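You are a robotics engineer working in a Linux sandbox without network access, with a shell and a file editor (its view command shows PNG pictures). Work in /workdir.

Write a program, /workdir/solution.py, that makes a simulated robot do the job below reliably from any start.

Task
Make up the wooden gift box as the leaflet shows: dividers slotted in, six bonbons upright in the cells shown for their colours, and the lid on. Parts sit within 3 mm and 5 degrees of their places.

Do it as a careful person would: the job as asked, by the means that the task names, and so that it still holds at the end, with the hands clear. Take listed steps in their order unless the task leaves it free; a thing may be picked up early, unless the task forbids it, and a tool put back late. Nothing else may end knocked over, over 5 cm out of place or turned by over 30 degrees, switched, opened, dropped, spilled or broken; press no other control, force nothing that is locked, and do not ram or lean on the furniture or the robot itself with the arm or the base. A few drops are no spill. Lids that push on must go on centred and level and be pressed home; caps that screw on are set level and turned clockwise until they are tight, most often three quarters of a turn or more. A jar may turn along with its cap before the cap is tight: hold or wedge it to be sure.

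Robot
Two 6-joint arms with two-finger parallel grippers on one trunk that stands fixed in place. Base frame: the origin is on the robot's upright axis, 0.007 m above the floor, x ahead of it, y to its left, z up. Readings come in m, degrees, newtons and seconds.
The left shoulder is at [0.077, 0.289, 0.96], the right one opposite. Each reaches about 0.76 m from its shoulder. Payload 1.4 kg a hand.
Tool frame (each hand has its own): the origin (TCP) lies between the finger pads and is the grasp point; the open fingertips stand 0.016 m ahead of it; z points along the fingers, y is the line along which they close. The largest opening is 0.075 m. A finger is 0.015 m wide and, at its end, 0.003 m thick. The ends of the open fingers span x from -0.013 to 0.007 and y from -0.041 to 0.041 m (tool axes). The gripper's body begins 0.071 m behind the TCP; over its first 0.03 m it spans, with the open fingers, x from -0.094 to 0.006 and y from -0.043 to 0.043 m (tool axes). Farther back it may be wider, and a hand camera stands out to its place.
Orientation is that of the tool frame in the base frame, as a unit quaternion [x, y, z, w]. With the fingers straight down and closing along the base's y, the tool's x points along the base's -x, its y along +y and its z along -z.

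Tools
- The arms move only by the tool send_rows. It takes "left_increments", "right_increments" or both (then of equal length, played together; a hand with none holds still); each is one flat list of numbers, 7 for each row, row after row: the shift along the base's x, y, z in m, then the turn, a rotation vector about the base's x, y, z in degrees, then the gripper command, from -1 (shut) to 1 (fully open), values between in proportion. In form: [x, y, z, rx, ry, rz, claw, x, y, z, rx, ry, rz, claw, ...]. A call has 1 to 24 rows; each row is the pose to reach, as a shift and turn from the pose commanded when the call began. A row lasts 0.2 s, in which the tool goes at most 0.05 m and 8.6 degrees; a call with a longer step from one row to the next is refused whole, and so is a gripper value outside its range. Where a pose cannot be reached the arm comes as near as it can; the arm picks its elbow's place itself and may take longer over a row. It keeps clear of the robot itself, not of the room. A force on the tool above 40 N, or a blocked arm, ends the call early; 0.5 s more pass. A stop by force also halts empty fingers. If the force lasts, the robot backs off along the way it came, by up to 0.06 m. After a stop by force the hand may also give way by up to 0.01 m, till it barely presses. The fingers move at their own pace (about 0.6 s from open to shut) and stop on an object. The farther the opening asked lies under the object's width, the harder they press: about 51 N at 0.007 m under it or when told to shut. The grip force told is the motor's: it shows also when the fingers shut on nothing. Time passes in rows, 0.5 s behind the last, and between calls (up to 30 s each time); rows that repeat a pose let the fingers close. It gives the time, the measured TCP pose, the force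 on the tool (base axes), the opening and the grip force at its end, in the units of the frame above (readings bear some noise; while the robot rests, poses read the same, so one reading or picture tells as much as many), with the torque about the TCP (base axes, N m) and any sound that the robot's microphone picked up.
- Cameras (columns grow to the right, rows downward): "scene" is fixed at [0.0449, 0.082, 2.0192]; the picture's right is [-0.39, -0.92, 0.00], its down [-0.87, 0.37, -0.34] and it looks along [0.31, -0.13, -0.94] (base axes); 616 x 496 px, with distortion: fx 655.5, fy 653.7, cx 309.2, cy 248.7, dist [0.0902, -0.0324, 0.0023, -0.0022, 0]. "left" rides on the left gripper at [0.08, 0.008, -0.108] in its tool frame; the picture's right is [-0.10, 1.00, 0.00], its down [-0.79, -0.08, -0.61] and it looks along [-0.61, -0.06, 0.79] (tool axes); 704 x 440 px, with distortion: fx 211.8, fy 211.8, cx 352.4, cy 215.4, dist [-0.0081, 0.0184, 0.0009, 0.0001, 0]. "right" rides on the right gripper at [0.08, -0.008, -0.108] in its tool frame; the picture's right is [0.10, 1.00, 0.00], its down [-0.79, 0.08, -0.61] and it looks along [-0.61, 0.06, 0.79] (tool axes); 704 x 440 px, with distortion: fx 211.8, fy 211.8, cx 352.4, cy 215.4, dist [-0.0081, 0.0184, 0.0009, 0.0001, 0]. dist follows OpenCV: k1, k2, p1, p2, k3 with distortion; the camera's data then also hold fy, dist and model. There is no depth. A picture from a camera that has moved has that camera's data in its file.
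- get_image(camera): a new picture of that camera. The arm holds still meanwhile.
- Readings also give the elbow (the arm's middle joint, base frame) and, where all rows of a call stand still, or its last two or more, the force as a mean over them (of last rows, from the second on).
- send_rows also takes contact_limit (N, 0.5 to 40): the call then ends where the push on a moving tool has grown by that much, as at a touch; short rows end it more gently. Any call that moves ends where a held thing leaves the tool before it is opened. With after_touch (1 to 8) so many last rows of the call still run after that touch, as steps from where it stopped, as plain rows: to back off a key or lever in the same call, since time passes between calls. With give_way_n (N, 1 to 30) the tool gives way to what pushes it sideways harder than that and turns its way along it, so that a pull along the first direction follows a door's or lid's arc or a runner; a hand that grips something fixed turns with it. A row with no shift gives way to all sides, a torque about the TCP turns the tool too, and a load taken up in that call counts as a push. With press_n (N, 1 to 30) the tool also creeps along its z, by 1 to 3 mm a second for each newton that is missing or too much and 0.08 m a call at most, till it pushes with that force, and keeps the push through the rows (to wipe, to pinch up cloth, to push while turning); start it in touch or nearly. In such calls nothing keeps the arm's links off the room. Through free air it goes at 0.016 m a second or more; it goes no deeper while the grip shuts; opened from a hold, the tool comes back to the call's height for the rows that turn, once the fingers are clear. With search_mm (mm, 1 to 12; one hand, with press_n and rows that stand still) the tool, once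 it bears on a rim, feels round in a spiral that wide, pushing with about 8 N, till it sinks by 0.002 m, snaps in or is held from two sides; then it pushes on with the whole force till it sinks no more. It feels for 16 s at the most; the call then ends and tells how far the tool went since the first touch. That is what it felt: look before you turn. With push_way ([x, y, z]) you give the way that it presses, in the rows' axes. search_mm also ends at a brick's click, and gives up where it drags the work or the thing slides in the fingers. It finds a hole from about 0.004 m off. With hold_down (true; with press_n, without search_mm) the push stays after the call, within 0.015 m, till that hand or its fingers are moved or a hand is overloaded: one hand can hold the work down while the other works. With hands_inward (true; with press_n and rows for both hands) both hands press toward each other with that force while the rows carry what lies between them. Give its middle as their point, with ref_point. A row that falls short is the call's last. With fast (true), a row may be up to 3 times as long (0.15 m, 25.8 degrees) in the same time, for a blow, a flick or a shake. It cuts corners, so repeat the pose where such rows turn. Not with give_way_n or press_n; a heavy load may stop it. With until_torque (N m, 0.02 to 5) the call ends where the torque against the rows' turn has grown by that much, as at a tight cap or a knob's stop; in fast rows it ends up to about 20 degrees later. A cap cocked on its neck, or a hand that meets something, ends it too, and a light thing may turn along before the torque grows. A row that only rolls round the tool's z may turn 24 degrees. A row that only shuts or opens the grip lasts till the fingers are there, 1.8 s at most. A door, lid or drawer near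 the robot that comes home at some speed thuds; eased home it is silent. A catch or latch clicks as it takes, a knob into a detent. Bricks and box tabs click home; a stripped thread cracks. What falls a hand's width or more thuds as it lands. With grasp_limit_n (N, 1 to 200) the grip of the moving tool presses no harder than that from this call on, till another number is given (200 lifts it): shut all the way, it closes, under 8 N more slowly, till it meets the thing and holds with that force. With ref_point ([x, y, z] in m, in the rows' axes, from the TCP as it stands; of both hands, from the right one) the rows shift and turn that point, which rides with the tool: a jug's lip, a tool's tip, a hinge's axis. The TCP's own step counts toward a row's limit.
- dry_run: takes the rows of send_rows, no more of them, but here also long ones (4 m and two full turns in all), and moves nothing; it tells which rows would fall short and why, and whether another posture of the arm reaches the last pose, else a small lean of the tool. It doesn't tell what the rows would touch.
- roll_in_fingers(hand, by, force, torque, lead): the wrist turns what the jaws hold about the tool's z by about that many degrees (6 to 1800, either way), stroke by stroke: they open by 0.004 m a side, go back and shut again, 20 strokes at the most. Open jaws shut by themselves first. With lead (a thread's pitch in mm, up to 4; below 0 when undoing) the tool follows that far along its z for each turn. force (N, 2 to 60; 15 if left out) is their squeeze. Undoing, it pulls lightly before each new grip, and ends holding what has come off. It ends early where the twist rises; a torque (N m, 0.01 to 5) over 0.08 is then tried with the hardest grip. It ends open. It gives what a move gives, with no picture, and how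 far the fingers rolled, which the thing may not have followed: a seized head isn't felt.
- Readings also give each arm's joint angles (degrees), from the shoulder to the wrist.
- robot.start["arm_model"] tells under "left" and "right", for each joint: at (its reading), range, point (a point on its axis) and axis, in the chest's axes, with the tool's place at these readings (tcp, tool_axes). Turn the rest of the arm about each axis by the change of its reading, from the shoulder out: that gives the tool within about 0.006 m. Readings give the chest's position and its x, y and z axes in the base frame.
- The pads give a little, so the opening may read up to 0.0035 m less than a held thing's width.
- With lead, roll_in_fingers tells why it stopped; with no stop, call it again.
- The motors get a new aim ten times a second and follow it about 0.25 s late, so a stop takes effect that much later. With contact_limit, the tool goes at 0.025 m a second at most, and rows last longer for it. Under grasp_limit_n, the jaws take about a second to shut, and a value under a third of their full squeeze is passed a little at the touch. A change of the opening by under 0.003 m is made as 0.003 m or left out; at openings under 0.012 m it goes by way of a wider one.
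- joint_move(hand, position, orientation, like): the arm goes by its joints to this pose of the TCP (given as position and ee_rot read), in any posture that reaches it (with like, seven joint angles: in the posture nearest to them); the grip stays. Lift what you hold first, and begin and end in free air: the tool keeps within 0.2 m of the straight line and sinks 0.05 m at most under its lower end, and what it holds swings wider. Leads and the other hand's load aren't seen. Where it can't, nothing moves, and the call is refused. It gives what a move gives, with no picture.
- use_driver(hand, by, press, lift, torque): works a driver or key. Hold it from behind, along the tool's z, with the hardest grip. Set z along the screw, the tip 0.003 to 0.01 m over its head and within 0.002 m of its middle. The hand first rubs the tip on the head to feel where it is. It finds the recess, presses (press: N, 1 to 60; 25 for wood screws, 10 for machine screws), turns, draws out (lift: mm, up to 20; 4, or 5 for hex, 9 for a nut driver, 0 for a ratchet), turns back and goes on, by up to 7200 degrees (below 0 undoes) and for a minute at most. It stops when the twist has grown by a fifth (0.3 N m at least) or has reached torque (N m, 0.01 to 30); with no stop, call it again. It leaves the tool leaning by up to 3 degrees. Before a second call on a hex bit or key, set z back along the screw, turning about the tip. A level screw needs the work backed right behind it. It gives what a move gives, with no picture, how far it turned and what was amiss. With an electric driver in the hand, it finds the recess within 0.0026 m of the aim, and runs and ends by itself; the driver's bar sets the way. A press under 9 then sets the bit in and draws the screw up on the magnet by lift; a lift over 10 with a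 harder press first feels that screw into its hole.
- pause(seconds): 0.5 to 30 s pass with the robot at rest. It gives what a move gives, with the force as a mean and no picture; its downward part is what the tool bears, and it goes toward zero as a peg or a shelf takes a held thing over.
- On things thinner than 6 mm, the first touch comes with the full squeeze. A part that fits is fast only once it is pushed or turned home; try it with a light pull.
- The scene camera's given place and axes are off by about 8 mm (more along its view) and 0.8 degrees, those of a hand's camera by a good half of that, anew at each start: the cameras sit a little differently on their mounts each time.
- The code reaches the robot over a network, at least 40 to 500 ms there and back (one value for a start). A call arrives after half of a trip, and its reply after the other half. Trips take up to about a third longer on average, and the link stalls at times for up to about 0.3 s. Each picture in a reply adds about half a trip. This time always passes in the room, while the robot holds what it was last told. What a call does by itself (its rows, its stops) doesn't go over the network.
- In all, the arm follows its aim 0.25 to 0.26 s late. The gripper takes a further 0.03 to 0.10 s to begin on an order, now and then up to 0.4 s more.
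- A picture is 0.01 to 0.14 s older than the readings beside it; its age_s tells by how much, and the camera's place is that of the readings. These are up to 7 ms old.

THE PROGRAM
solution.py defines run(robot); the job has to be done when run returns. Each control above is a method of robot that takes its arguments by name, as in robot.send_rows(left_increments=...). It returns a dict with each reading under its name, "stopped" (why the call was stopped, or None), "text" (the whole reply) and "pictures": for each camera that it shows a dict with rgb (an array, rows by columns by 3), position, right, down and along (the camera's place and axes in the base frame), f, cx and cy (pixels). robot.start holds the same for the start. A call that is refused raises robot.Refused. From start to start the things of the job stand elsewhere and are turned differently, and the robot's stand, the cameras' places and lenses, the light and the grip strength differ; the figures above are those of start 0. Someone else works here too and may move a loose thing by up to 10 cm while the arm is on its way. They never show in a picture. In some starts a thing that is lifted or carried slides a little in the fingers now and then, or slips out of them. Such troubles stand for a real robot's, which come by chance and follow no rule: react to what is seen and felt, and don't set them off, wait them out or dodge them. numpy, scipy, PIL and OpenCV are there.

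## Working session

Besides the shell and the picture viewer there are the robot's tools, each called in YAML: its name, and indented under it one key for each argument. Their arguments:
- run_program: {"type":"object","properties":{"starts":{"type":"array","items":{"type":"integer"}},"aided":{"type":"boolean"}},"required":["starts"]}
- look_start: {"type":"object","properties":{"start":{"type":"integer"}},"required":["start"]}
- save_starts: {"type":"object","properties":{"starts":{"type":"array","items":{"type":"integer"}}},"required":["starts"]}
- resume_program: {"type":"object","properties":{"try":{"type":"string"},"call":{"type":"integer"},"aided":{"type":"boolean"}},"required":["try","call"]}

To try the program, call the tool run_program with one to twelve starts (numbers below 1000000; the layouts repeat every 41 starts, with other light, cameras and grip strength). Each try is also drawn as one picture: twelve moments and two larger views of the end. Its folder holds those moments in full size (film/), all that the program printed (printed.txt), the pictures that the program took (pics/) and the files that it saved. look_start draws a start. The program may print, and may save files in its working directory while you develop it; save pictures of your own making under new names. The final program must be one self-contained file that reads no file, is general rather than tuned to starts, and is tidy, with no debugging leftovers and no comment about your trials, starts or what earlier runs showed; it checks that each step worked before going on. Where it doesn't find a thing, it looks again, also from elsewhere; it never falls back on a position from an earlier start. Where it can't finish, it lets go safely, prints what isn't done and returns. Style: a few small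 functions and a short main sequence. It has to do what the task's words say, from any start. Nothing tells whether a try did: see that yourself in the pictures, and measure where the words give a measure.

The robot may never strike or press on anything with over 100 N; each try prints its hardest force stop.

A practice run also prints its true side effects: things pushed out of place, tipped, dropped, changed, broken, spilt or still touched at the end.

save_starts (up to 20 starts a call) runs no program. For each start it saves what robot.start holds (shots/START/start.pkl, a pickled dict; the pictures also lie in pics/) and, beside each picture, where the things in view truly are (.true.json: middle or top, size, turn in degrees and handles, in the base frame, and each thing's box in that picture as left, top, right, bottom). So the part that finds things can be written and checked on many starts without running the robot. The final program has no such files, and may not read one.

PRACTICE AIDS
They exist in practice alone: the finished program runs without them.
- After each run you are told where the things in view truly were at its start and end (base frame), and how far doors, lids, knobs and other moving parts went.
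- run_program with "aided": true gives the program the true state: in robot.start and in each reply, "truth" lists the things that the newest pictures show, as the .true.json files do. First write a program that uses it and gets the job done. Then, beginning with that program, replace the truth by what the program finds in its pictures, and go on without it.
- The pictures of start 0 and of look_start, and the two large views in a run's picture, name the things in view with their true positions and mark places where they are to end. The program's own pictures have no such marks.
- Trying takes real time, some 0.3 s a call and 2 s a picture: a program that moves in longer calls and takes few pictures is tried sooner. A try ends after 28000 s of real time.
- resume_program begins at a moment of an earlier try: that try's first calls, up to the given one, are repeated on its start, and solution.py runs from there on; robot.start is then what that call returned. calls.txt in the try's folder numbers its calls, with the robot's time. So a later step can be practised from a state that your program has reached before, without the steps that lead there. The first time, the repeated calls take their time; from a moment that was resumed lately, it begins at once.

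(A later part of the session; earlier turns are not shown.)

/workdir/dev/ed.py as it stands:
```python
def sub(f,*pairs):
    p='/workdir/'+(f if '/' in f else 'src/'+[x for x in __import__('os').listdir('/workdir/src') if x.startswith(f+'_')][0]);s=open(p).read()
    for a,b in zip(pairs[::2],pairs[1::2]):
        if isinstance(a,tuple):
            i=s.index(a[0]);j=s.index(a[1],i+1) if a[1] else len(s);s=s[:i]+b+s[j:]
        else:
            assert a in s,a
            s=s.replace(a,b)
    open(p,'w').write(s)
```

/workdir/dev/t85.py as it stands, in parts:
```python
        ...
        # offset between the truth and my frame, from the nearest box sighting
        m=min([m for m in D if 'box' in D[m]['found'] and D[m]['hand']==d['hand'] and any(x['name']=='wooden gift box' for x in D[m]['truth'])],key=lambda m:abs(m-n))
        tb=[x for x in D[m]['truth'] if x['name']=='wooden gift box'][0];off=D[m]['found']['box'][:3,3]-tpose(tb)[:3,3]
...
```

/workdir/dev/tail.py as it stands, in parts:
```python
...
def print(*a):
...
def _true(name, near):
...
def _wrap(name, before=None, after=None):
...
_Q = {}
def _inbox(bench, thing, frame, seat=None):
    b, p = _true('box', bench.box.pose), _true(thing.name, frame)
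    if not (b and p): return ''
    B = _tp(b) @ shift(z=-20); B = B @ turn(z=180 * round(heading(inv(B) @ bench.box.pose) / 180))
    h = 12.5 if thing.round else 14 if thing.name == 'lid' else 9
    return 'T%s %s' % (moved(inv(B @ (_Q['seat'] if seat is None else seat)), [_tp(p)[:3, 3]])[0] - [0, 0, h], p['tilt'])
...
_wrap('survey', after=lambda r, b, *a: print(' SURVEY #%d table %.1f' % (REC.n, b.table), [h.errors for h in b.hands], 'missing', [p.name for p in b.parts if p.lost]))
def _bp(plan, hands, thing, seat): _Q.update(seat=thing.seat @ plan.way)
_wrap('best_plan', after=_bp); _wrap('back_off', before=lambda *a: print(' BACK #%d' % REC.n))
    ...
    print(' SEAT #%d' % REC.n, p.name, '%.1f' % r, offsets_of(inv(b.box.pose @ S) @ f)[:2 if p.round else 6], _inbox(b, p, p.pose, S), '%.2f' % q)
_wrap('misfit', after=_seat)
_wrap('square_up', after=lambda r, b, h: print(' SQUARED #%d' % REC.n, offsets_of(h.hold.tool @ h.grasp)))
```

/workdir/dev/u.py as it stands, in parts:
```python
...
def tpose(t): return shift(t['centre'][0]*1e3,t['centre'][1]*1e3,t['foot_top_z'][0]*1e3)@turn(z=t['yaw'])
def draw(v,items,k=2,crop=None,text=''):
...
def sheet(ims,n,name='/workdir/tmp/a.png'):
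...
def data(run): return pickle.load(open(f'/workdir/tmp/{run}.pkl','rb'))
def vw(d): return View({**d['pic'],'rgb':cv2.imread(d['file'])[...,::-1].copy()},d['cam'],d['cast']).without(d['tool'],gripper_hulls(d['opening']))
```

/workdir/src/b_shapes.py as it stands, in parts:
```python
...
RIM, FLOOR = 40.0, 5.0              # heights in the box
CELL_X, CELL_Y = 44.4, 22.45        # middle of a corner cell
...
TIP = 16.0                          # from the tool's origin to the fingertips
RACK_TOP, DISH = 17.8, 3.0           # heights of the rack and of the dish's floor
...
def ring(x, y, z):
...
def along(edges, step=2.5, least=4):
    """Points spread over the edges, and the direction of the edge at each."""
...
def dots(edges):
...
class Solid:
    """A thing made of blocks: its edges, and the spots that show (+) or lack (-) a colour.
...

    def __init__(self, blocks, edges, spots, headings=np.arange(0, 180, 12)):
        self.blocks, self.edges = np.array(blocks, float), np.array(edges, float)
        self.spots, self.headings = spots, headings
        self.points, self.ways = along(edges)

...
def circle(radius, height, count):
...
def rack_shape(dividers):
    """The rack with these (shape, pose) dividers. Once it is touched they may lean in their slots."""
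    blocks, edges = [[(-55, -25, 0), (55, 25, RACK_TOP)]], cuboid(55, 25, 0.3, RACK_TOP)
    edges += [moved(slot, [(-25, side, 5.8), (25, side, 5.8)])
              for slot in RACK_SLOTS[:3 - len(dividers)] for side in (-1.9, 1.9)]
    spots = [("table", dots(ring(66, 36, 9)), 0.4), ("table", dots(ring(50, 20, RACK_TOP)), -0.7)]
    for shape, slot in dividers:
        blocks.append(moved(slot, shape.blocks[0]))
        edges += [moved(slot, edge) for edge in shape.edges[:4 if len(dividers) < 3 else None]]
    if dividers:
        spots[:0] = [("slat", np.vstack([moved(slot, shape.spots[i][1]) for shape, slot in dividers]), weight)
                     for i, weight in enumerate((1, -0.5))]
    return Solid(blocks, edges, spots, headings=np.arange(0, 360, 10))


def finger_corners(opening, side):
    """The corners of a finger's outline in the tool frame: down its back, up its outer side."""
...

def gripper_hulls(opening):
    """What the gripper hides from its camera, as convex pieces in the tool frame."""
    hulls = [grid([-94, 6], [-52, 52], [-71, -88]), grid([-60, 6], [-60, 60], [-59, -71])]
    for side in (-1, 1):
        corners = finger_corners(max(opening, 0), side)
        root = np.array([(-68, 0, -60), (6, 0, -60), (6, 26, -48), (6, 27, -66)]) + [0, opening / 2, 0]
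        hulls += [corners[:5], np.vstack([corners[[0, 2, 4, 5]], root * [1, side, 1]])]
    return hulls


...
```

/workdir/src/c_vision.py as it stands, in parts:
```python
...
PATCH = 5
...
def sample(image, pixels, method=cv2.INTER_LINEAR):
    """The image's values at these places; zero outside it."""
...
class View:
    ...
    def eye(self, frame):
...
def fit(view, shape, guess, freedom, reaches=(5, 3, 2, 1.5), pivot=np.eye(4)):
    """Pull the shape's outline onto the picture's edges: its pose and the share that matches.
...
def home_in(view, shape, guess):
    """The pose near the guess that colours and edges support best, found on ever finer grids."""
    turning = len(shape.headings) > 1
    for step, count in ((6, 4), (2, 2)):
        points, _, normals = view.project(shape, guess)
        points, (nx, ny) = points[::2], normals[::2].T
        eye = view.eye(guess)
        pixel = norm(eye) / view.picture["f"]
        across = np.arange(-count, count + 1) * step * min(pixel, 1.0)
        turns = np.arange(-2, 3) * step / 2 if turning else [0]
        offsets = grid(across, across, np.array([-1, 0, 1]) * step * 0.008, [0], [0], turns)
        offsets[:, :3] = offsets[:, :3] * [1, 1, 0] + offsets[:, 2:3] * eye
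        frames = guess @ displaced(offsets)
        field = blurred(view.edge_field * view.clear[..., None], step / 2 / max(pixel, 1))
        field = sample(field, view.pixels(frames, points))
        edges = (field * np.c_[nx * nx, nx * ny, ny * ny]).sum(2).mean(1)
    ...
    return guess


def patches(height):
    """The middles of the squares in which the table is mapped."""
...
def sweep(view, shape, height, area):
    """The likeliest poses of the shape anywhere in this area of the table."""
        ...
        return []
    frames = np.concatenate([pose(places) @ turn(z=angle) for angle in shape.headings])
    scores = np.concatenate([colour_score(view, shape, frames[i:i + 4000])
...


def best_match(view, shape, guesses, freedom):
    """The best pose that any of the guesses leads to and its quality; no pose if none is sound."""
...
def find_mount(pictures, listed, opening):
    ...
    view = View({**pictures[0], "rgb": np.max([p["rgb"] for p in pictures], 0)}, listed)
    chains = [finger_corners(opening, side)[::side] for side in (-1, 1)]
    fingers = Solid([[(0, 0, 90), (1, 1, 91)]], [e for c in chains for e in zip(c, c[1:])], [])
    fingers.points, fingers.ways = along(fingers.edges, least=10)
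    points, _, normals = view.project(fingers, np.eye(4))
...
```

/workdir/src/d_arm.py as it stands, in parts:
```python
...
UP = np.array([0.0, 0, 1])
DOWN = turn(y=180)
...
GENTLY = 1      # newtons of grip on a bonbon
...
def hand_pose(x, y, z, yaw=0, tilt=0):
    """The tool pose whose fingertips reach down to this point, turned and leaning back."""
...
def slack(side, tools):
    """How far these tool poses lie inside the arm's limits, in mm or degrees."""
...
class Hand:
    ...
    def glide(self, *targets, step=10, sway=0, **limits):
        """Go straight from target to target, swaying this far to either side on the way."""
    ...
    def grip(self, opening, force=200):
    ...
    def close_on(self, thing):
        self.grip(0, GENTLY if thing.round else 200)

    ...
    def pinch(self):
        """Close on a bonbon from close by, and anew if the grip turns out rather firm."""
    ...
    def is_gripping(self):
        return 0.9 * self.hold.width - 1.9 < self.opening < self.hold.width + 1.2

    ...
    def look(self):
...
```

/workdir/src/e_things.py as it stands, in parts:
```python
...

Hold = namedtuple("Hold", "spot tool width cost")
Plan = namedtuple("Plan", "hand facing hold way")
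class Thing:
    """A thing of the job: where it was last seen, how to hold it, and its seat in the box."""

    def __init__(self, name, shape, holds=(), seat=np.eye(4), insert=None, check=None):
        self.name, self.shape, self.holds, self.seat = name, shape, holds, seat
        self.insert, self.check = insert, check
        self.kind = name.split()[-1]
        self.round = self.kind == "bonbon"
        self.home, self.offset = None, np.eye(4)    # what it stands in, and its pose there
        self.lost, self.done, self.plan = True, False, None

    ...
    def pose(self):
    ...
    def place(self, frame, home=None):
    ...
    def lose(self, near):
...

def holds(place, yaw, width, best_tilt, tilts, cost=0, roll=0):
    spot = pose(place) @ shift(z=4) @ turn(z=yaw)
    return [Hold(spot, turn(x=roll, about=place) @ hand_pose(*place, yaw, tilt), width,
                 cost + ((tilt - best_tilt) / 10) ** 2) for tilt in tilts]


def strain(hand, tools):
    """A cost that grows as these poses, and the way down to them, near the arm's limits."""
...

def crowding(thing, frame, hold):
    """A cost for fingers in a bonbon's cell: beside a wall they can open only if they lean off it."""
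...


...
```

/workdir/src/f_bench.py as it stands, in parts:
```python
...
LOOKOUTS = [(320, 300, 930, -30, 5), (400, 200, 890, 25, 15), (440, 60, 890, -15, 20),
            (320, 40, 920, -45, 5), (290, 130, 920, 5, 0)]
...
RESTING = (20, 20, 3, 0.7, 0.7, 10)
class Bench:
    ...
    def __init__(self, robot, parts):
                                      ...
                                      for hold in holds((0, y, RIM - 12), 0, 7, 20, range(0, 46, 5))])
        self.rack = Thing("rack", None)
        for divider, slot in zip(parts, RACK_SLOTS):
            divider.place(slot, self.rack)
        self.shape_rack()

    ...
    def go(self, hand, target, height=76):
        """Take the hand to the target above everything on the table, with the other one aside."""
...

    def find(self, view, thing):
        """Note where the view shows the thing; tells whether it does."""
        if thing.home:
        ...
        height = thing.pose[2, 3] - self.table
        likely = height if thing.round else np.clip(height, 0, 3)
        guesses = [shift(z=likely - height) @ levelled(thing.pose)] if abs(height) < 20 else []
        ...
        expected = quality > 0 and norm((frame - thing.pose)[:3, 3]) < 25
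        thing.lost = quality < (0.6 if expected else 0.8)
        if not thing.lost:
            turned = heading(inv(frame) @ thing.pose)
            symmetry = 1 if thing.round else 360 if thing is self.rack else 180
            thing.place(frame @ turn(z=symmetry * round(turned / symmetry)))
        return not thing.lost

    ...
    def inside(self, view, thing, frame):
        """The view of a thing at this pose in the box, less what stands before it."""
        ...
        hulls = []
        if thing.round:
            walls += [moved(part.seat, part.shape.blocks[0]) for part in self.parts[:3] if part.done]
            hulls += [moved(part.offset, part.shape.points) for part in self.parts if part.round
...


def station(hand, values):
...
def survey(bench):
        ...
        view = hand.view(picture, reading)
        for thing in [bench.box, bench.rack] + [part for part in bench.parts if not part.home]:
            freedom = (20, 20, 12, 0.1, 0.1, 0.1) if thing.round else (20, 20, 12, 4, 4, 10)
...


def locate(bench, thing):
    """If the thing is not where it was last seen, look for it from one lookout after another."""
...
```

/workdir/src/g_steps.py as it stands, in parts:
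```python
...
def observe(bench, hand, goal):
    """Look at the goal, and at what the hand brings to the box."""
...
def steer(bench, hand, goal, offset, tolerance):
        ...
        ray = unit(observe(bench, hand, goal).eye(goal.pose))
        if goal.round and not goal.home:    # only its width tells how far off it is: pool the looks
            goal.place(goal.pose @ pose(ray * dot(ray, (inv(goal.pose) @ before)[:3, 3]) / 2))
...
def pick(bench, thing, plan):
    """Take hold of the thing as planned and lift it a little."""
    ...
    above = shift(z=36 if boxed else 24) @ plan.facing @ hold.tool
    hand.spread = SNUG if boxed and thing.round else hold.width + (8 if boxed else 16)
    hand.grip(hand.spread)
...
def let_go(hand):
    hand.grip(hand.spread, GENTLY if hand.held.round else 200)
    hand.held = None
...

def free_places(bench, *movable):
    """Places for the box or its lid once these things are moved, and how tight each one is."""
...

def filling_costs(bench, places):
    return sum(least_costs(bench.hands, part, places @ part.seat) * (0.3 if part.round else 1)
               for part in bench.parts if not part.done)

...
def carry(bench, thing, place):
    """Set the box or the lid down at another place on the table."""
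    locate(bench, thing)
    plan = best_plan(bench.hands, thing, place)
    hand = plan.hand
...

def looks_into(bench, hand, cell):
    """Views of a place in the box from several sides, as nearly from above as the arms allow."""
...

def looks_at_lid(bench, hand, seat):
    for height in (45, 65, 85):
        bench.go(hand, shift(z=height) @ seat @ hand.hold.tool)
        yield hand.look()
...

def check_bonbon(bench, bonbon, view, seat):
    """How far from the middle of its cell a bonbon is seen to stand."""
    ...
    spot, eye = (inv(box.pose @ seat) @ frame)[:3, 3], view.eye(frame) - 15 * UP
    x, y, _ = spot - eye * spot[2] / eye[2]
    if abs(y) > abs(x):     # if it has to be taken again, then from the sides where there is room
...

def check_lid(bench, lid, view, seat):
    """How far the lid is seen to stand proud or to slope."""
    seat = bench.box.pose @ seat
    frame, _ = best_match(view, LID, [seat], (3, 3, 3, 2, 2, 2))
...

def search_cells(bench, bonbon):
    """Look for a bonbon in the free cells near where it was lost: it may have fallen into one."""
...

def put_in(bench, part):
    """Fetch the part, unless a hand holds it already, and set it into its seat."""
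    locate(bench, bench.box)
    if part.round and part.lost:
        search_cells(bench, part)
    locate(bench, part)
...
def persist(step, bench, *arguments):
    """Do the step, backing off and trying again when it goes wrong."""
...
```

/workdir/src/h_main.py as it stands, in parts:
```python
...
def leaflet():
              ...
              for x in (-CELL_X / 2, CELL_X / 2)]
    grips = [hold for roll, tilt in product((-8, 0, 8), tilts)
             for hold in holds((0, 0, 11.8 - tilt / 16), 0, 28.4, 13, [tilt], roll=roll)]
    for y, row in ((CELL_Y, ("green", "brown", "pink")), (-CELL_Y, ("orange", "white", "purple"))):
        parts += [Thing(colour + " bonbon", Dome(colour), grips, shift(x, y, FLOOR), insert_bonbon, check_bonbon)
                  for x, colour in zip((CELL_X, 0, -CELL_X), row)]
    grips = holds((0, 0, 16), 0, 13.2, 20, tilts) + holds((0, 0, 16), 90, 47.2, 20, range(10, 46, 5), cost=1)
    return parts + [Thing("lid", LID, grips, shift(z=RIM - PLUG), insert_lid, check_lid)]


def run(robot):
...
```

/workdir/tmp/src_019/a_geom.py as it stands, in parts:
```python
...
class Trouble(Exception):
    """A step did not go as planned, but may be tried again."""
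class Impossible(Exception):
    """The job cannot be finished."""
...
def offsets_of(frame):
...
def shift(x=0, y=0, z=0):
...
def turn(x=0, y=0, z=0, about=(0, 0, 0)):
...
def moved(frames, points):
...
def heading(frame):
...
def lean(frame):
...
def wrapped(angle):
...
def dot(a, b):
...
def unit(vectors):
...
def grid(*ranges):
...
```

View /workdir/tmp/a.png

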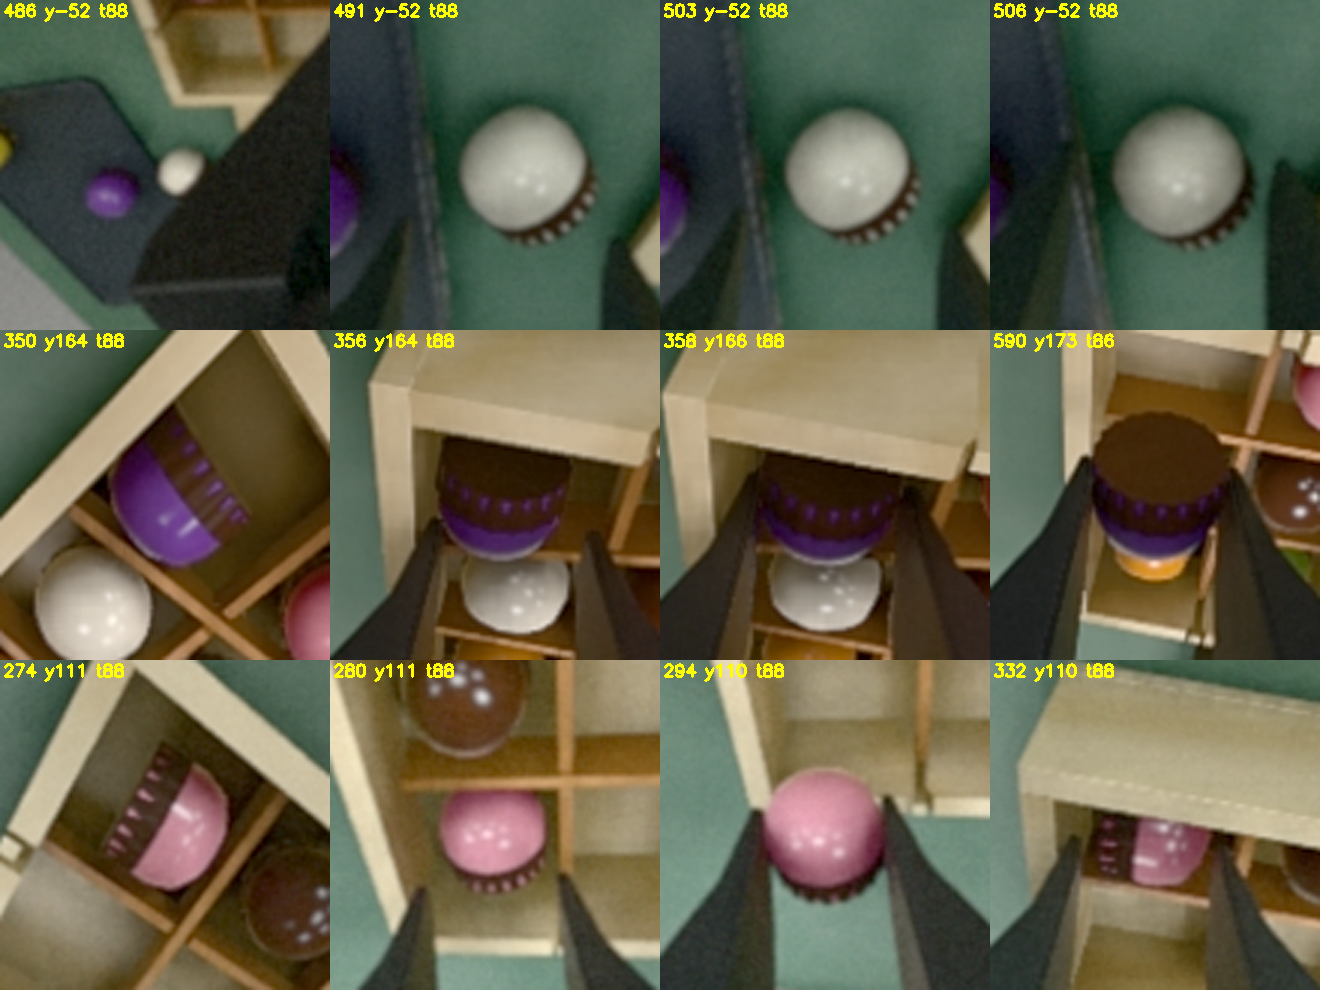

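```bash
cd /workdir && cp -r src tmp/src_045b && cd dev && python3 - <<'E'
from ed import sub
sub('b', ('class Dome:','\n\ndef box_shape'), '''def silhouette(points, eye):
    """The corners of the outline that these points have, as seen from the eye."""
    rays = (points - eye) @ np.linalg.svd([eye])[2].T
    return points[cv2.convexHull(np.float32(rays[:, 1:] / rays[:, :1]), returnPoints=False).ravel()]


class Dome:
    """A bonbon: a flattened ball in a brown paper cup, which only a brown one is not told from."""

    headings = np.zeros(1)

    def __init__(self, colour):
        girth = 13.95 if colour in ("purple", "brown") else 14.1    # a dark one looks slimmer
        middle = 13.2 if colour == "brown" else 14.8
        profile = [(girth * np.cos(a), middle + 10.3 * np.sin(a)) for a in np.linspace(0, 1.5, 12)]
        profile += [(girth + 0.25, 8.1)] + [(13.4, -1.4)] * (colour == "brown")
        self.points = np.vstack([circle(radius, height, 48) for radius, height in profile])
        self.spots = [(colour, np.vstack([circle(11, 14, 12), circle(4, 14, 4)]), 1),
                      (colour, circle(22, 14, 12), -1)]

    def outline(self, eye):
        corners = silhouette(self.points, eye)
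        following = np.roll(corners, 1, 0)
        matt = (corners[:, 2] < 20) | (unit(eye)[2] > 0.75)     # seen from low down, its top gleams
        return (corners + following)[matt] / 2, unit(following - corners)[matt]

    def hulls(self, eye):
        return [np.vstack([self.points, circle(13.6, 0, 24)])]


class TippedDome:
    """A bonbon that lies on its side, with its top toward x."""

    headings = np.arange(0, 360, 20)

    def __init__(self, colour):
        on_side = shift(-12.5, 0, 14.3) @ turn(y=90)
        self.points = moved(on_side, Dome("white").hulls(UP)[0])
        self.rim = moved(on_side, circle(14.3, 9, 0 if colour == "brown" else 32))
        self.spots = [(colour, grid([1, 6], [-8, -3, 3, 8], [22]), 1), (colour, circle(22, 14, 12), -1),
                      (colour, grid([-10], [-11, -4, 4, 11], [22]), 0.5 if colour == "brown" else -0.5)]

    def outline(self, eye):
        corners = silhouette(self.points, eye)
        points, ways = along(list(zip(corners, np.roll(corners, 1, 0))), least=1)
        outward = unit(self.rim - (-3.5, 0, 14.3))
        shown = dot(outward, unit(eye - self.rim))[:, 0] > 0.2
        return np.vstack([points, self.rim[shown]]), np.vstack([ways, np.cross(outward, (1, 0, 0))[shown]])

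    def hulls(self, eye):
        return [self.points]
''')
E
cat > t86.py <<'E'
from u import *
ims=[];k=0
for run,name in [a.split(':') for a in sys.argv[2:]]:
    D=data(run);S=[Dome(name),TippedDome(name)]
    for n,d in D.items():
        t=[t for t in d['truth'] or [] if name in t['name']]
        if not t or t[0]['tilt']<60 or d['held']: continue
        t=t[0];v=vw(d)
        m=min([m for m in D if 'box' in D[m]['found'] and any(x['name']=='wooden gift box' for x in D[m]['truth'])],key=lambda m:abs(m-n))
        tb=[x for x in D[m]['truth'] if x['name']=='wooden gift box'][0];off=D[m]['found']['box'][:3,3]-tpose(tb)[:3,3];c=np.array(t['centre'])*1e3+off
        e=v.camera[:3,3]-c;k+=1
        if k%int(sys.argv[1]): continue
        table=D[m]['table'];area=np.uint8(norm(patches(0)[...,:2]-c[:2],axis=-1)<150);R=[]
        for s in S:
            F,q=best_match(v,s,sweep(v,s,table,area),RESTING);R.append((F,q))
        ims.append(draw(v,[(S[0],pose(c-12*UP),(0,0,0))][:R[1][0] is None]+[(S[1],R[1][0],(0,255,0))],2,(190,170),'%d %.0f: %.0f %.0f'%(n,np.degrees(np.arccos(unit(e)[2])),R[0][1]*100,R[1][1]*100)))
print(len(ims));sheet(ims[:32],8)
E
python3 t86.py 4 045_start241:white 043_start229:purple 044_start223:pink
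```

```text
37
```

View /workdir/tmp/a.png

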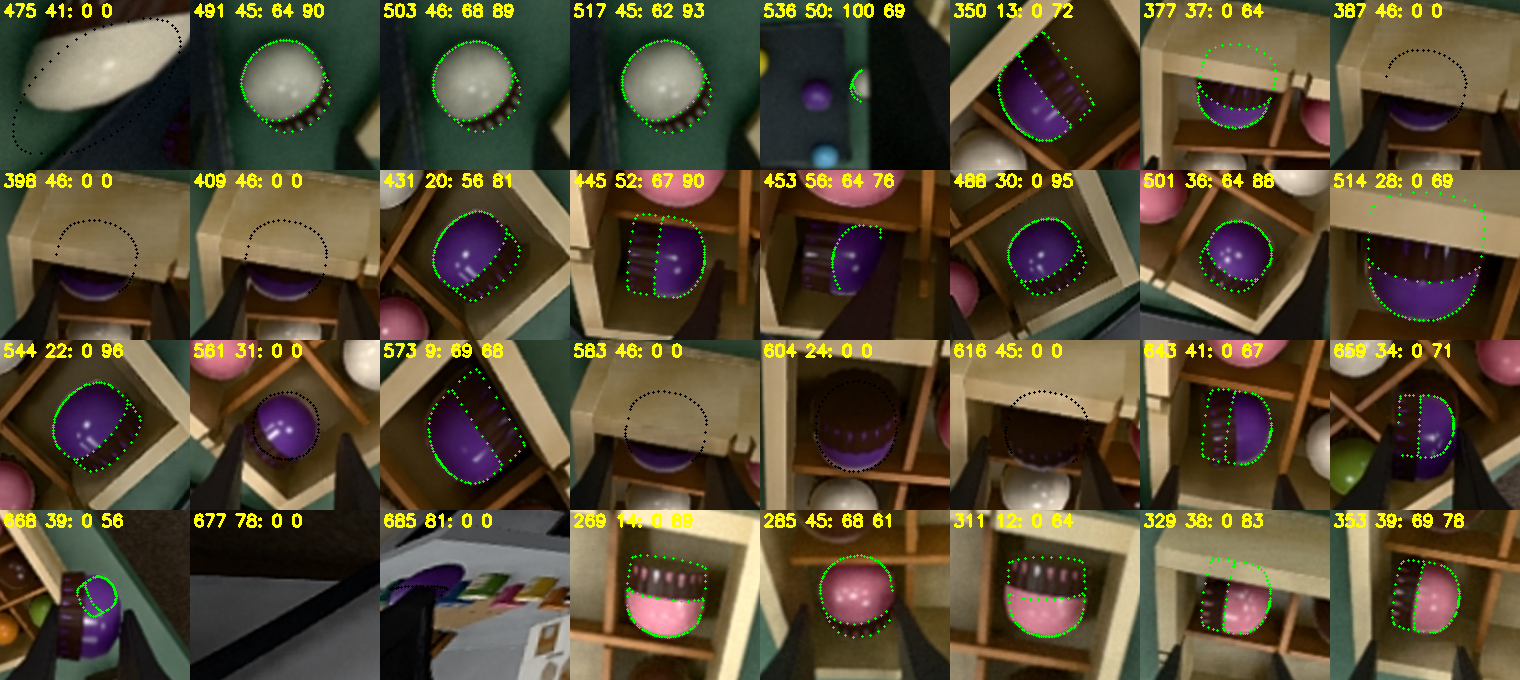

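```bash
cd /workdir/dev && cat > t87.py <<'E'
from u import *
C=[]
for run,name in [a.split(':') for a in sys.argv[1:]]:
    D=data(run);s=TippedDome(name);mine=[]
    for n,d in D.items():
        t=[t for t in d['truth'] or [] if name in t['name']]
        if not t or t[0]['tilt']!=88 or d['held']: continue
        t=t[0];v=vw(d)
        m=min([m for m in D if 'box' in D[m]['found'] and any(x['name']=='wooden gift box' for x in D[m]['truth'])],key=lambda m:abs(m-n))
        tb=[x for x in D[m]['truth'] if x['name']=='wooden gift box'][0];off=D[m]['found']['box'][:3,3]-tpose(tb)[:3,3];c=np.array(t['centre'])*1e3+off
        if norm(d['tool'][:3,3]-c)<30 or norm(v.camera[:3,3]-c)>200: continue
        F,q=best_match(v,s,sweep(v,s,c[2]-14.3,np.uint8(norm(patches(0)[...,:2]-c[:2],axis=-1)<30)),RESTING)
        if q>.63: mine.append((v,F))
    C+=mine[::max(1,len(mine)//10)]
def make(p):
    g,m,h,rr,rz,br,bz=p;s=TippedDome('pink');o=shift(-12.5,0,14.3)@turn(y=90)
    prof=[(g*np.cos(a),m+h*np.sin(a)) for a in np.linspace(0,1.5,12)]+[(rr,rz),(br,bz)]
    s.points=moved(o,np.vstack([circle(r,z,48) for r,z in prof]));s.rim=moved(o,circle(rr,rz,32));return s
def score(p):
    s=make(p);return np.mean([fit(v,s,F,RESTING,(3,2,1.5))[1] for v,F in C])
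p=np.array([14.1,14.8,10.3,14.3,9,13.6,0]);b=score(p);print(len(C),b)
for st in (.8,.4,.4,.2):
    for d in list(np.eye(7))+[np.array([0,1,-1,0,0,0,0])]:
        for sg in (1,-1):
            while True:
                q=score(p+sg*st*d)
                if q<=b+.001: break
                p=p+sg*st*d;b=q
    print(p,b)
E
python3 t87.py 045_start241:white 043_start229:purple 044_start223:pink
```

```text
35 0.7735467974292813
[14.1 14.  11.1 14.3  9.  13.6  0. ] 0.7798329431827663
[14.1 14.  11.1 14.3  9.  13.6  0.4] 0.7818106840263624
[14.1 14.  11.1 14.3  9.  14.   0.4] 0.786533437157944
[14.1 14.  11.1 14.5  9.  14.   0.4] 0.7927979108252082
```

```bash
cd /workdir/dev && python3 - <<'E'
from u import *
T=np.arange(-40,56,5)
for r in (250,300,350,400,450,500,550,600,650):
    out=[]
    for yaw in (0,30,60,90,105):
        ok=[t for t in T if strain(type('H',(),{'side':-1}),hand_pose(60+r,-300,750,yaw,t))<np.inf]
        out.append('%3d..%3d'%(ok[0],ok[-1]) if ok else '   -    ')
    print(r,' | '.join(out))
E
python3 - <<'E'
import cv2,numpy as np,glob
ims=[cv2.imread(glob.glob(f'/workdir/shots/{n}/pics/*scene.png')[0])[90:400,130:530] for n in (3,16,36)]
cv2.imwrite('/workdir/tmp/a.png',np.hstack(ims))
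E
```

```text
250 -40.. 25 | -40.. 45 | -40.. 55 | -40.. 35 | -40.. 20
300 -30.. 55 | -35.. 55 | -40.. 55 | -40.. 40 | -40.. 20
350 -20.. 55 | -25.. 55 | -40.. 55 | -40.. 45 | -40.. 20
400 -15.. 55 | -15.. 55 | -30.. 55 | -40.. 45 | -40.. 25
450  -5.. 55 |  -5.. 55 | -15.. 55 | -40.. 50 | -40.. 25
500  10.. 55 |   5.. 55 |   5.. 55 | -30.. 45 | -40.. 20
550  20.. 55 |  20.. 55 |  25.. 55 |    -     |    -    
600  30.. 55 |  30.. 55 |  50.. 55 |    -     |    -    
650  40.. 55 |  45.. 55 |    -     |    -     |    -    
```

View /workdir/tmp/a.png

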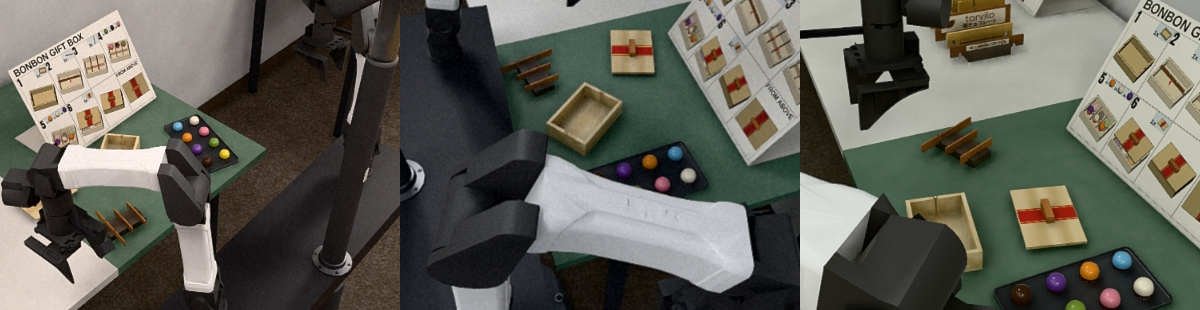

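```bash
cd /workdir/dev && grep -n "\.round\b[^(]\|headings\|bench\.hands, \|best_plan\|least_costs" ../src/*.py | cut -c1-150 | wc -l; python3 - <<'E'
from ed import sub
sub('b',
 'def __init__(self, blocks, edges, spots, headings=np.arange(0, 180, 12)):','def __init__(self, blocks, edges, spots, symmetry=180):',
 'self.spots, self.headings = spots, headings','self.spots, self.symmetry = spots, symmetry',
 '    headings = np.zeros(1)\n','    symmetry = 1\n',
 '    headings = np.arange(0, 360, 20)\n','    symmetry = 360\n',
 'headings=np.arange(0, 360, 10))','symmetry=360)',
 'grid([1, 6], [-8, -3, 3, 8], [22])','grid([1, 5], [-7, -2, 2, 7], [26])',
 'grid([-10], [-11, -4, 4, 11], [22])','grid([-9], [-9, -3, 3, 9], [26])',
 'def gripper_hulls(opening):','''def finger_edges(opening):
    chains = [finger_corners(opening, side)[::side] for side in (-1, 1)]
    return [edge for chain in chains for edge in zip(chain, chain[1:])]


def gripper_hulls(opening):''')
sub('c',
 '    turning = len(shape.headings) > 1\n','',
 'step / 2 if turning else [0]','step / 2 if shape.symmetry > 1 else [0]',
 'for angle in shape.headings])','for angle in range(0, shape.symmetry, 10)])',
 ('    chains = [finger_corners','    fingers.points,'),'    fingers = Solid([[(0, 0, 90), (1, 1, 91)]], finger_edges(opening), [])\n')
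sub('d','GENTLY if thing.round','GENTLY if thing.soft',
 'return 0.9 * self.hold.width - 1.9 < self.opening < self.hold.width + 1.2',
 'return self.hold.least < self.opening < self.hold.width + 1.2')
sub('e',
 '"spot tool width cost"','"spot tool width least cost"',
 'insert=None, check=None):','insert=None, check=None, tipped=None):',
 '''        self.insert, self.check = insert, check
''','''        self.insert, self.check = insert, check
        self.tipped = tipped                        # a bonbon as it is when it lies on its side
''',
 '''        self.round = self.kind == "bonbon"
''','''        self.soft, self.round = self.kind == "bonbon", isinstance(shape, Dome)
''',
 'cost=0, roll=0):','cost=0, roll=0, least=None):',
 '''hand_pose(*place, yaw, tilt), width,
                 cost +''','''hand_pose(*place, yaw, tilt), width,
                 least or 0.9 * width - 1.9, cost +''',
 ('def crowding',None),'''def crowding(frame, hold):
    """A cost for fingers in a bonbon's cell: beside a wall they can open only if they lean off it."""
    cell, tool = (frame[:2, 3] / (CELL_X, CELL_Y)).round(), frame @ hold.tool
    backward, sideways, _ = cell @ tool[:2, :3].round()
    off_middle = abs((frame[:2, 3] - cell * (CELL_X, CELL_Y)) @ tool[:2, 1])
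    roll = np.sign(tool[2, 1].round(1))
    if off_middle > 1 or sideways and roll != sideways or backward > 0 and lean(tool @ DOWN) > 27:
        return np.inf
    return 2 + 4 * abs(tool[0, 1]) if sideways else abs(roll)


def hindrance(bench, bonbon, tools):
    """A cost for what stands in the way of the open fingers, or of the camera's sight of the bonbon."""
    others = np.vstack([moved(other.pose, other.shape.points) for other in bench.things
                        if other is not bonbon and not other.lost])
    others = others[norm(others - bonbon.pose[:3, 3], axis=1) < 30 + others[:, 2] - bench.table]
    gaps = others[:, None, None] - moved(tools, along(finger_edges(44) + [((0, 0, TIP), (30, 0, -30))], 6)[0])
    return ((norm(gaps[..., :2], axis=-1) < 5) & (gaps[..., 2] > -3)).any(0).sum(-1)


def plans(bench, thing, seats):
    """All ways to take the thing to these seats, each with its costs."""
    def turns(step):
        return [turn(z=angle) for angle in range(0, 360, max(step, thing.shape.symmetry))]

    facings = turns(90 if thing.home else 15)
    in_hand = [(hand, hand.hold) for hand in bench.hands if hand.held is thing]
    for hand, hold in in_hand or product([hand for hand in bench.hands if not hand.held], thing.holds):
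        tools = thing.pose @ facings @ hold.tool
        costs = strain(hand, tools) + hold.cost + [abs(heading(tool)) / 200 for tool in tools]
        if thing.soft and thing.home:
            costs += [crowding(frame, hold) for frame in thing.offset @ facings]
        elif thing.soft:
            costs += hindrance(bench, thing, tools)
        for way in turns(90):
            cost = (0 if in_hand else costs.min()) + (crowding(thing.seat @ way, hold) if thing.soft else 0)
            if cost < np.inf:
                tools = seats @ way @ hold.tool
                yield (cost + strain(hand, tools) - slack(hand.side, tools) / 500,
                       Plan(hand, facings[costs.argmin()], hold, way))


def best_plan(bench, thing, seat):
    cost, plan = min(plans(bench, thing, seat), key=lambda way: way[0], default=(np.inf, None))
    if cost == np.inf:
        raise Impossible(f"no hand can take the {thing.name} to its place")
    return plan


def least_costs(bench, thing, seats):
    return np.min([np.full(len(seats), 100.0)] + [cost for cost, _ in plans(bench, thing, seats)], 0)


''')
sub('f',
 '''        self.rack = Thing("rack", None)
''','''        self.rack = Thing("rack", None)
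        self.things = [self.box, self.rack] + parts
''',
 '''"""Note where the view shows the thing; tells whether it does."""''','''"""Note where the view shows the thing; tells whether it does, with at least this quality."""''',
 'def find(self, view, thing):','def find(self, view, thing, least=0.6):',
 '(0.6 if expected else 0.8)','(least if expected else 0.8)',
 '''            turned = heading(inv(frame) @ thing.pose)
            symmetry = 1 if thing.round else 360 if thing is self.rack else 180
''','''            turned, symmetry = heading(inv(frame) @ thing.pose), thing.shape.symmetry
''',
 'height if thing.round else','height if thing.soft else',
 '''        if thing.round:
            walls +=''','''        if thing.soft:
            walls +=''',
 'for thing in [bench.box, bench.rack] + [part for part in bench.parts if not part.home]:','for thing in [thing for thing in bench.things if not thing.home]:',
 ('def locate',None),'''def looks_around(bench, near):
    """Views from one lookout after another, first with the hand that is nearer to this place."""
    for hand in sorted(bench.hands, key=lambda hand: norm((hand.tool - near)[:3, 3])):
        for lookout in [] if hand.held else LOOKOUTS[::-1]:
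            bench.go(hand, station(hand, lookout))
            yield hand.look()


def locate(bench, thing):
    """Look for the thing if it is not where it was last seen."""
    thing = thing.home or thing
    if thing.lost and not any(bench.find(view, thing) for view in looks_around(bench, thing.pose)):
        raise Impossible(f"the {thing.name} is nowhere to be seen")

''')
sub('g',
 'best_plan(bench.hands,','best_plan(bench,','least_costs(bench.hands,','least_costs(bench,',
 'if goal.round and not goal.home','if goal.soft and not goal.home',
 'SNUG if boxed and thing.round','SNUG if boxed and thing.soft',
 '''    if thing.round:
        hand.pinch()''','''    if thing.soft:
        hand.pinch()''',
 '''        if thing.round:
            thing.lose''','''        if thing.soft:
            thing.lose''',
 'GENTLY if hand.held.round','GENTLY if hand.held.soft',
 ('def free_places','\n\ndef filling_costs'),'''def free_places(bench, *movable, size=(72, 50)):
    """Places for a thing of this half size once these things are moved, and how tight each one is."""
    spots = patches(bench.table)

    def cells(frames, points):
        return (moved(frames, points) - spots[0, 0])[..., 1::-1] / PATCH

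    for thing in movable:
        bench.bare |= (abs(moved(inv(thing.pose), spots)[..., :2]) < (82, 60)).all(-1) & (bench.top > 0)
    free = np.uint8(bench.bare)
    for thing in bench.things:
        if (thing.home or thing) not in movable and not thing.lost:
            cv2.fillConvexPoly(free, cv2.convexHull(np.int32(cells(thing.pose, thing.shape.points).round())), 0)
    room = PATCH * cv2.distanceTransform(free, cv2.DIST_L2, 5)
    middles = spots[::2, ::2][room[::2, ::2] > size[1] + 5]
    places = np.concatenate([pose(middles) @ turn(z=angle) for angle in range(0, 360, 15)])
    gaps = sample(room, cells(places, dots(ring(*size, 0)))).min(1)
    return places[gaps > 14], np.maximum(35 - gaps[gaps > 14], 0) / 4
''',
 ('def looks_into','\n\ndef looks_at_lid'),'''def cameras_over(bench, spot, hand=None):
    """Bring a hand's camera over the spot from several sides, as nearly from above as the arms allow."""
    tilts, yaws = grid(range(0, 41, 5), range(0, 360, 15)).T
    tools = np.array([spot @ turn(z=yaw) @ turn(y=-tilt) for tilt, yaw in zip(tilts, yaws)])
    tools = tools @ DOWN @ shift(-50, 0, -72)
    off_picture = np.clip((inv(tools) @ bench.box.pose)[:, 0, 3], 0, 100)
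    costs = np.array([strain(one, tools) + tilts / 10 + off_picture / 60 + (one is not hand) for one in bench.hands])
    for _ in range(3 if costs.min() < np.inf else 0):
        which, best = np.unravel_index(costs.argmin(), costs.shape)
        bench.go(bench.hands[which], tools[best])
        yield bench.hands[which]
        costs[:, abs(wrapped(yaws - yaws[best])) < 40] += 5


def looks_into(bench, hand, cell):
    return (observe(bench, one, bench.box) for one in cameras_over(bench, cell, hand))
''',
 'def check_bonbon(','''def note_in_cell(bench, bonbon, cell, offset, angle=0):
    """Note where to take a bonbon: the fingers fit in only about the cell's middle, and draw it there."""
    offset = np.where(np.arange(2) == abs(offset).argmax(), offset, np.clip(offset, -0.7, 0.7))
    bonbon.place(bench.box.pose @ cell @ shift(*offset) @ turn(z=90 * round(angle / 90)), bench.box)


def check_bonbon(''',
 ('    x, y, _ = spot - eye','\n\ndef check_lid'),'''    offset = (spot - eye * spot[2] / eye[2])[:2]
    note_in_cell(bench, bonbon, seat, offset)
    return norm(offset) if quality > 0.7 else None      # one that has tipped over matches poorly
''',
 ('def search_cells','\n\ndef put_in'),'''def seek_in_cell(bench, bonbon, cell):
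    """The bonbon as it is seen in this cell, standing or tipped, if it is there."""
    tipped = bonbon.tipped
    for view in looks_into(bench, None, bench.box.pose @ cell):
        if check_bonbon(bench, bonbon, view, cell) is not None:
            return bonbon
        tipped.lose(bench.box.pose @ cell)
        if bench.find(bench.inside(view, tipped, tipped.pose), tipped):
            frame = inv(bench.box.pose @ cell) @ tipped.pose
            if norm(frame[:2, 3]) < 15:
                note_in_cell(bench, tipped, cell, frame[:2, 3], heading(frame))
                return tipped
    return None if bonbon.lost else bonbon


def seek(bench, bonbon, near):
    """The bonbon as it is seen from above at about this place, standing or tipped, if it is there."""
    near = shift(*near[:2, 3], bench.table + DISH)
    bonbon.lose(near)
    for part in bench.parts:
        if part.round and abs((inv(bench.box.pose @ part.seat) @ near)[:2, 3]).max() < 23:
            return seek_in_cell(bench, bonbon, part.seat)
    for view in (hand.look() for hand in cameras_over(bench, near)):
        for thing, least in ((bonbon, 0.75), (bonbon.tipped, 0.6)):
            thing.lose(near)
            if bench.find(view, thing, least) and norm((thing.pose - near)[:2, 3]) < 25:
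                return thing
    return None


def likely_places(bench, bonbon, near):
    """Where a bonbon that was lost here may be: on the spot, in a free cell, or where a lookout shows it."""
    def distance(place):
        return norm((place - near)[:2, 3])

    yield near
    cells = [bench.box.pose @ part.seat for part in bench.parts if part.round and not part.done]
    yield from sorted((cell for cell in cells if 20 < distance(cell) < 110), key=distance)
    for view in looks_around(bench, near):
        yield from (thing.pose for thing in (bonbon, bonbon.tipped) if bench.find(view, thing))


def stand_up(bench, tipped):
    """Turn a tipped bonbon onto its base, or else lay it where there is room and reach for that."""
    hold, = holds((0, 0, 8), 180, 28.4, 0, [38])
    raised = turn(y=-58, about=(-12.5, 0, 0)) @ hold.tool
    places, costs = free_places(bench, size=(20, 20))
    here = (norm((places - tipped.pose)[:, :2, 3], axis=1) < 10) & (places[:, :3, 0] @ tipped.pose[:3, 0] > 0.98)
    here &= not any(hand.held for hand in bench.hands)
    costs += np.where(here, 0, 8 + least_costs(bench, tipped, places))
    costs = costs + [strain(hand, places @ hold.tool) + strain(hand, places @ raised) for hand in bench.hands]
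    if costs.min(initial=100) >= 100:
        raise Impossible("there is no room to stand up a tipped bonbon")
    which, best = np.unravel_index(costs.argmin(), costs.shape)
    if here[best]:
        hand = bench.hands[which]
        pick(bench, tipped, Plan(hand, np.eye(4), hold, np.eye(4)))
        hand.glide(shift(z=12) @ tipped.pose @ raised, shift(z=-1) @ tipped.pose @ raised, step=6)
        let_go(hand)
    else:
        carry(bench, tipped, places[best])


def recover(bench, bonbon):
    """Find a bonbon that has got away, and see that it stands upright."""
    tipped = bonbon.tipped
    for _ in range(6):
        if not any(hand.held for hand in bench.hands):
            sightings = (seek(bench, bonbon, near) for near in likely_places(bench, bonbon, bonbon.pose))
            found = next(filter(None, sightings), None)
            if found is bonbon:
                return
            if not found:
                raise Impossible(f"the {bonbon.name} is nowhere to be seen")
        try:
            bonbon.lose(tipped.pose)
            stand_up(bench, tipped)
        finally:
            bonbon.lose(tipped.pose)
    raise Impossible(f"the {bonbon.name} will not stand")
''',
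 '''        search_cells(bench, part)''','''        persist(recover, bench, part)''')
sub('h',('    grips = [hold for roll, tilt in product','    grips = holds((0, 0, 16)'),'''    grips = [hold for roll, tilt in product((-8, 0, 8), tilts)
             for hold in holds((0, 0, 11.8 - tilt / 16), 0, 28.4, 13, [tilt], roll=roll)]
    any_way = [hold for roll, (yaw, cost) in product((-8, 0, 8), ((0, 3), (90, 1), (180, 0), (270, 1)))
               for hold in holds((0, 0, 9), yaw, 31, 13, range(10, 41, 10), cost, roll, least=21)]
    for y, row in ((CELL_Y, ("green", "brown", "pink")), (-CELL_Y, ("orange", "white", "purple"))):
        parts += [Thing(colour + " bonbon", Dome(colour), grips, shift(x, y, FLOOR), insert_bonbon, check_bonbon,
                        Thing("tipped bonbon", TippedDome(colour), any_way))
                  for x, colour in zip((CELL_X, 0, -CELL_X), row)]
''')
E
cat mk.sh x6.py | head -40
```

```text
37
cd /workdir; cat src/*.py $1 dev/tail.py > solution.py; python3 -c "import solution"
def run(robot):
    def g(o,f):
        r=robot.send_rows(left_increments=[0,0,0,0,0,0,min(o/37.5-1,1)]*3,grasp_limit_n=f)
        T=robot.get_image(camera='scene').get('truth',[])+robot.get_image(camera='left').get('truth',[])
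        print(o,f,r['left_gripper_width'],r['left_grip_force'],sorted({t['yaw'] for t in T if 'short' in t['name']}))
```

```bash
cd /workdir/dev && python3 - <<'E'
from ed import sub
sub('g','''        try:
            bonbon.lose(tipped.pose)
            stand_up(bench, tipped)
        finally:
            bonbon.lose(tipped.pose)
''','''        bonbon.home, bonbon.offset, bonbon.lost = bonbon.tipped, np.eye(4), True
        stand_up(bench, bonbon.tipped)
''','''    tipped = bonbon.tipped
    for _ in range(6):''','''    for _ in range(6):''',
'def seek(bench, bonbon, near):','def seek(bench, bonbon, near, or_elsewhere=True):',
'''            if bench.find(view, thing, least) and norm((thing.pose - near)[:2, 3]) < 25:
                return thing
''','''            if bench.find(view, thing, least) and norm((thing.pose - near)[:2, 3]) < 25:
                return thing
            if or_elsewhere and not thing.lost:
                return seek(bench, bonbon, thing.pose, False) or seek(bench, bonbon, near, False)
''')
sub('dev/tail.py','def _bp(plan, hands, thing, seat)','def _bp(plan, bench, thing, seat)',
"h = 12.5 if thing.round","h = 12.5 if thing.soft",
"_wrap('misfit', after=_seat)","""_wrap('misfit', after=_seat)
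def _seek(r, b, p, near, *a):
    t = _true(p.name, near)
    print(' SEEK #%d' % REC.n, p.name[:2], near[:2, 3].astype(int), r and (r.name[:2], offsets_of(r.pose)[[0, 1, 5]].astype(int).tolist(), 'boxed' * bool(r.home)), ['%.2f' % max([x[1] for x in _Q.get(id(s.shape), [(0, 0)])]) for s in (p, p.tipped)], t and ('T', [round(c * 1e3) for c in t['centre']], t['tilt']))
_wrap('seek', after=_seek)""")
E
cat > x7.py <<'E'


_pick0, _dropped = pick, set()
_rng = np.random.default_rng()
def pick(bench, thing, plan):
    _pick0(bench, thing, plan)
    if thing.round and thing.name not in _dropped:
        _dropped.add(thing.name); hand = plan.hand
        share = _rng.uniform(0, 1.05)
        goal = (bench.box.pose @ thing.seat)[:3, 3]
        x, y, _ = hand.tool[:3, 3] + share * (goal - hand.tool[:3, 3])
        tilt = np.degrees(np.arcsin(plan.hold.tool[0, 2]))
        for _ in range(300):
            tool = hand_pose(x, y, bench.table + 62, _rng.uniform(-110, 110), _rng.choice([-25, 55]))
            if slack(hand.side, tool) > 3: break
        else: tool = pose([x, y, bench.table + 76], hand.tool[:3, :3])
        bench.go(hand, tool, 90)
        hand.grip(40, GENTLY); hand.grip(0, GENTLY)
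        print(' DROP', thing.name, '%.2f' % share)
        raise Trouble("test drop")
E
sh mk.sh dev/x7.py && NEW=1 python3 rp.py 045_start238 2>&1 | grep -v '^  #' | cut -c1-120 | tail -8
```

```text
 SURVEY #22 table 738.4 [array([ 1.3,  0.7, -0.3, -0. ,  1.9,  0.4]), array([ 1.8,  0. ,  0.6, -4.4, -1.8,  0.4])] missi
 PICK #22 long divider left at [286.7 342.5 751.9] tilt 10 yaw -26 to yaw 3 roll 0
```

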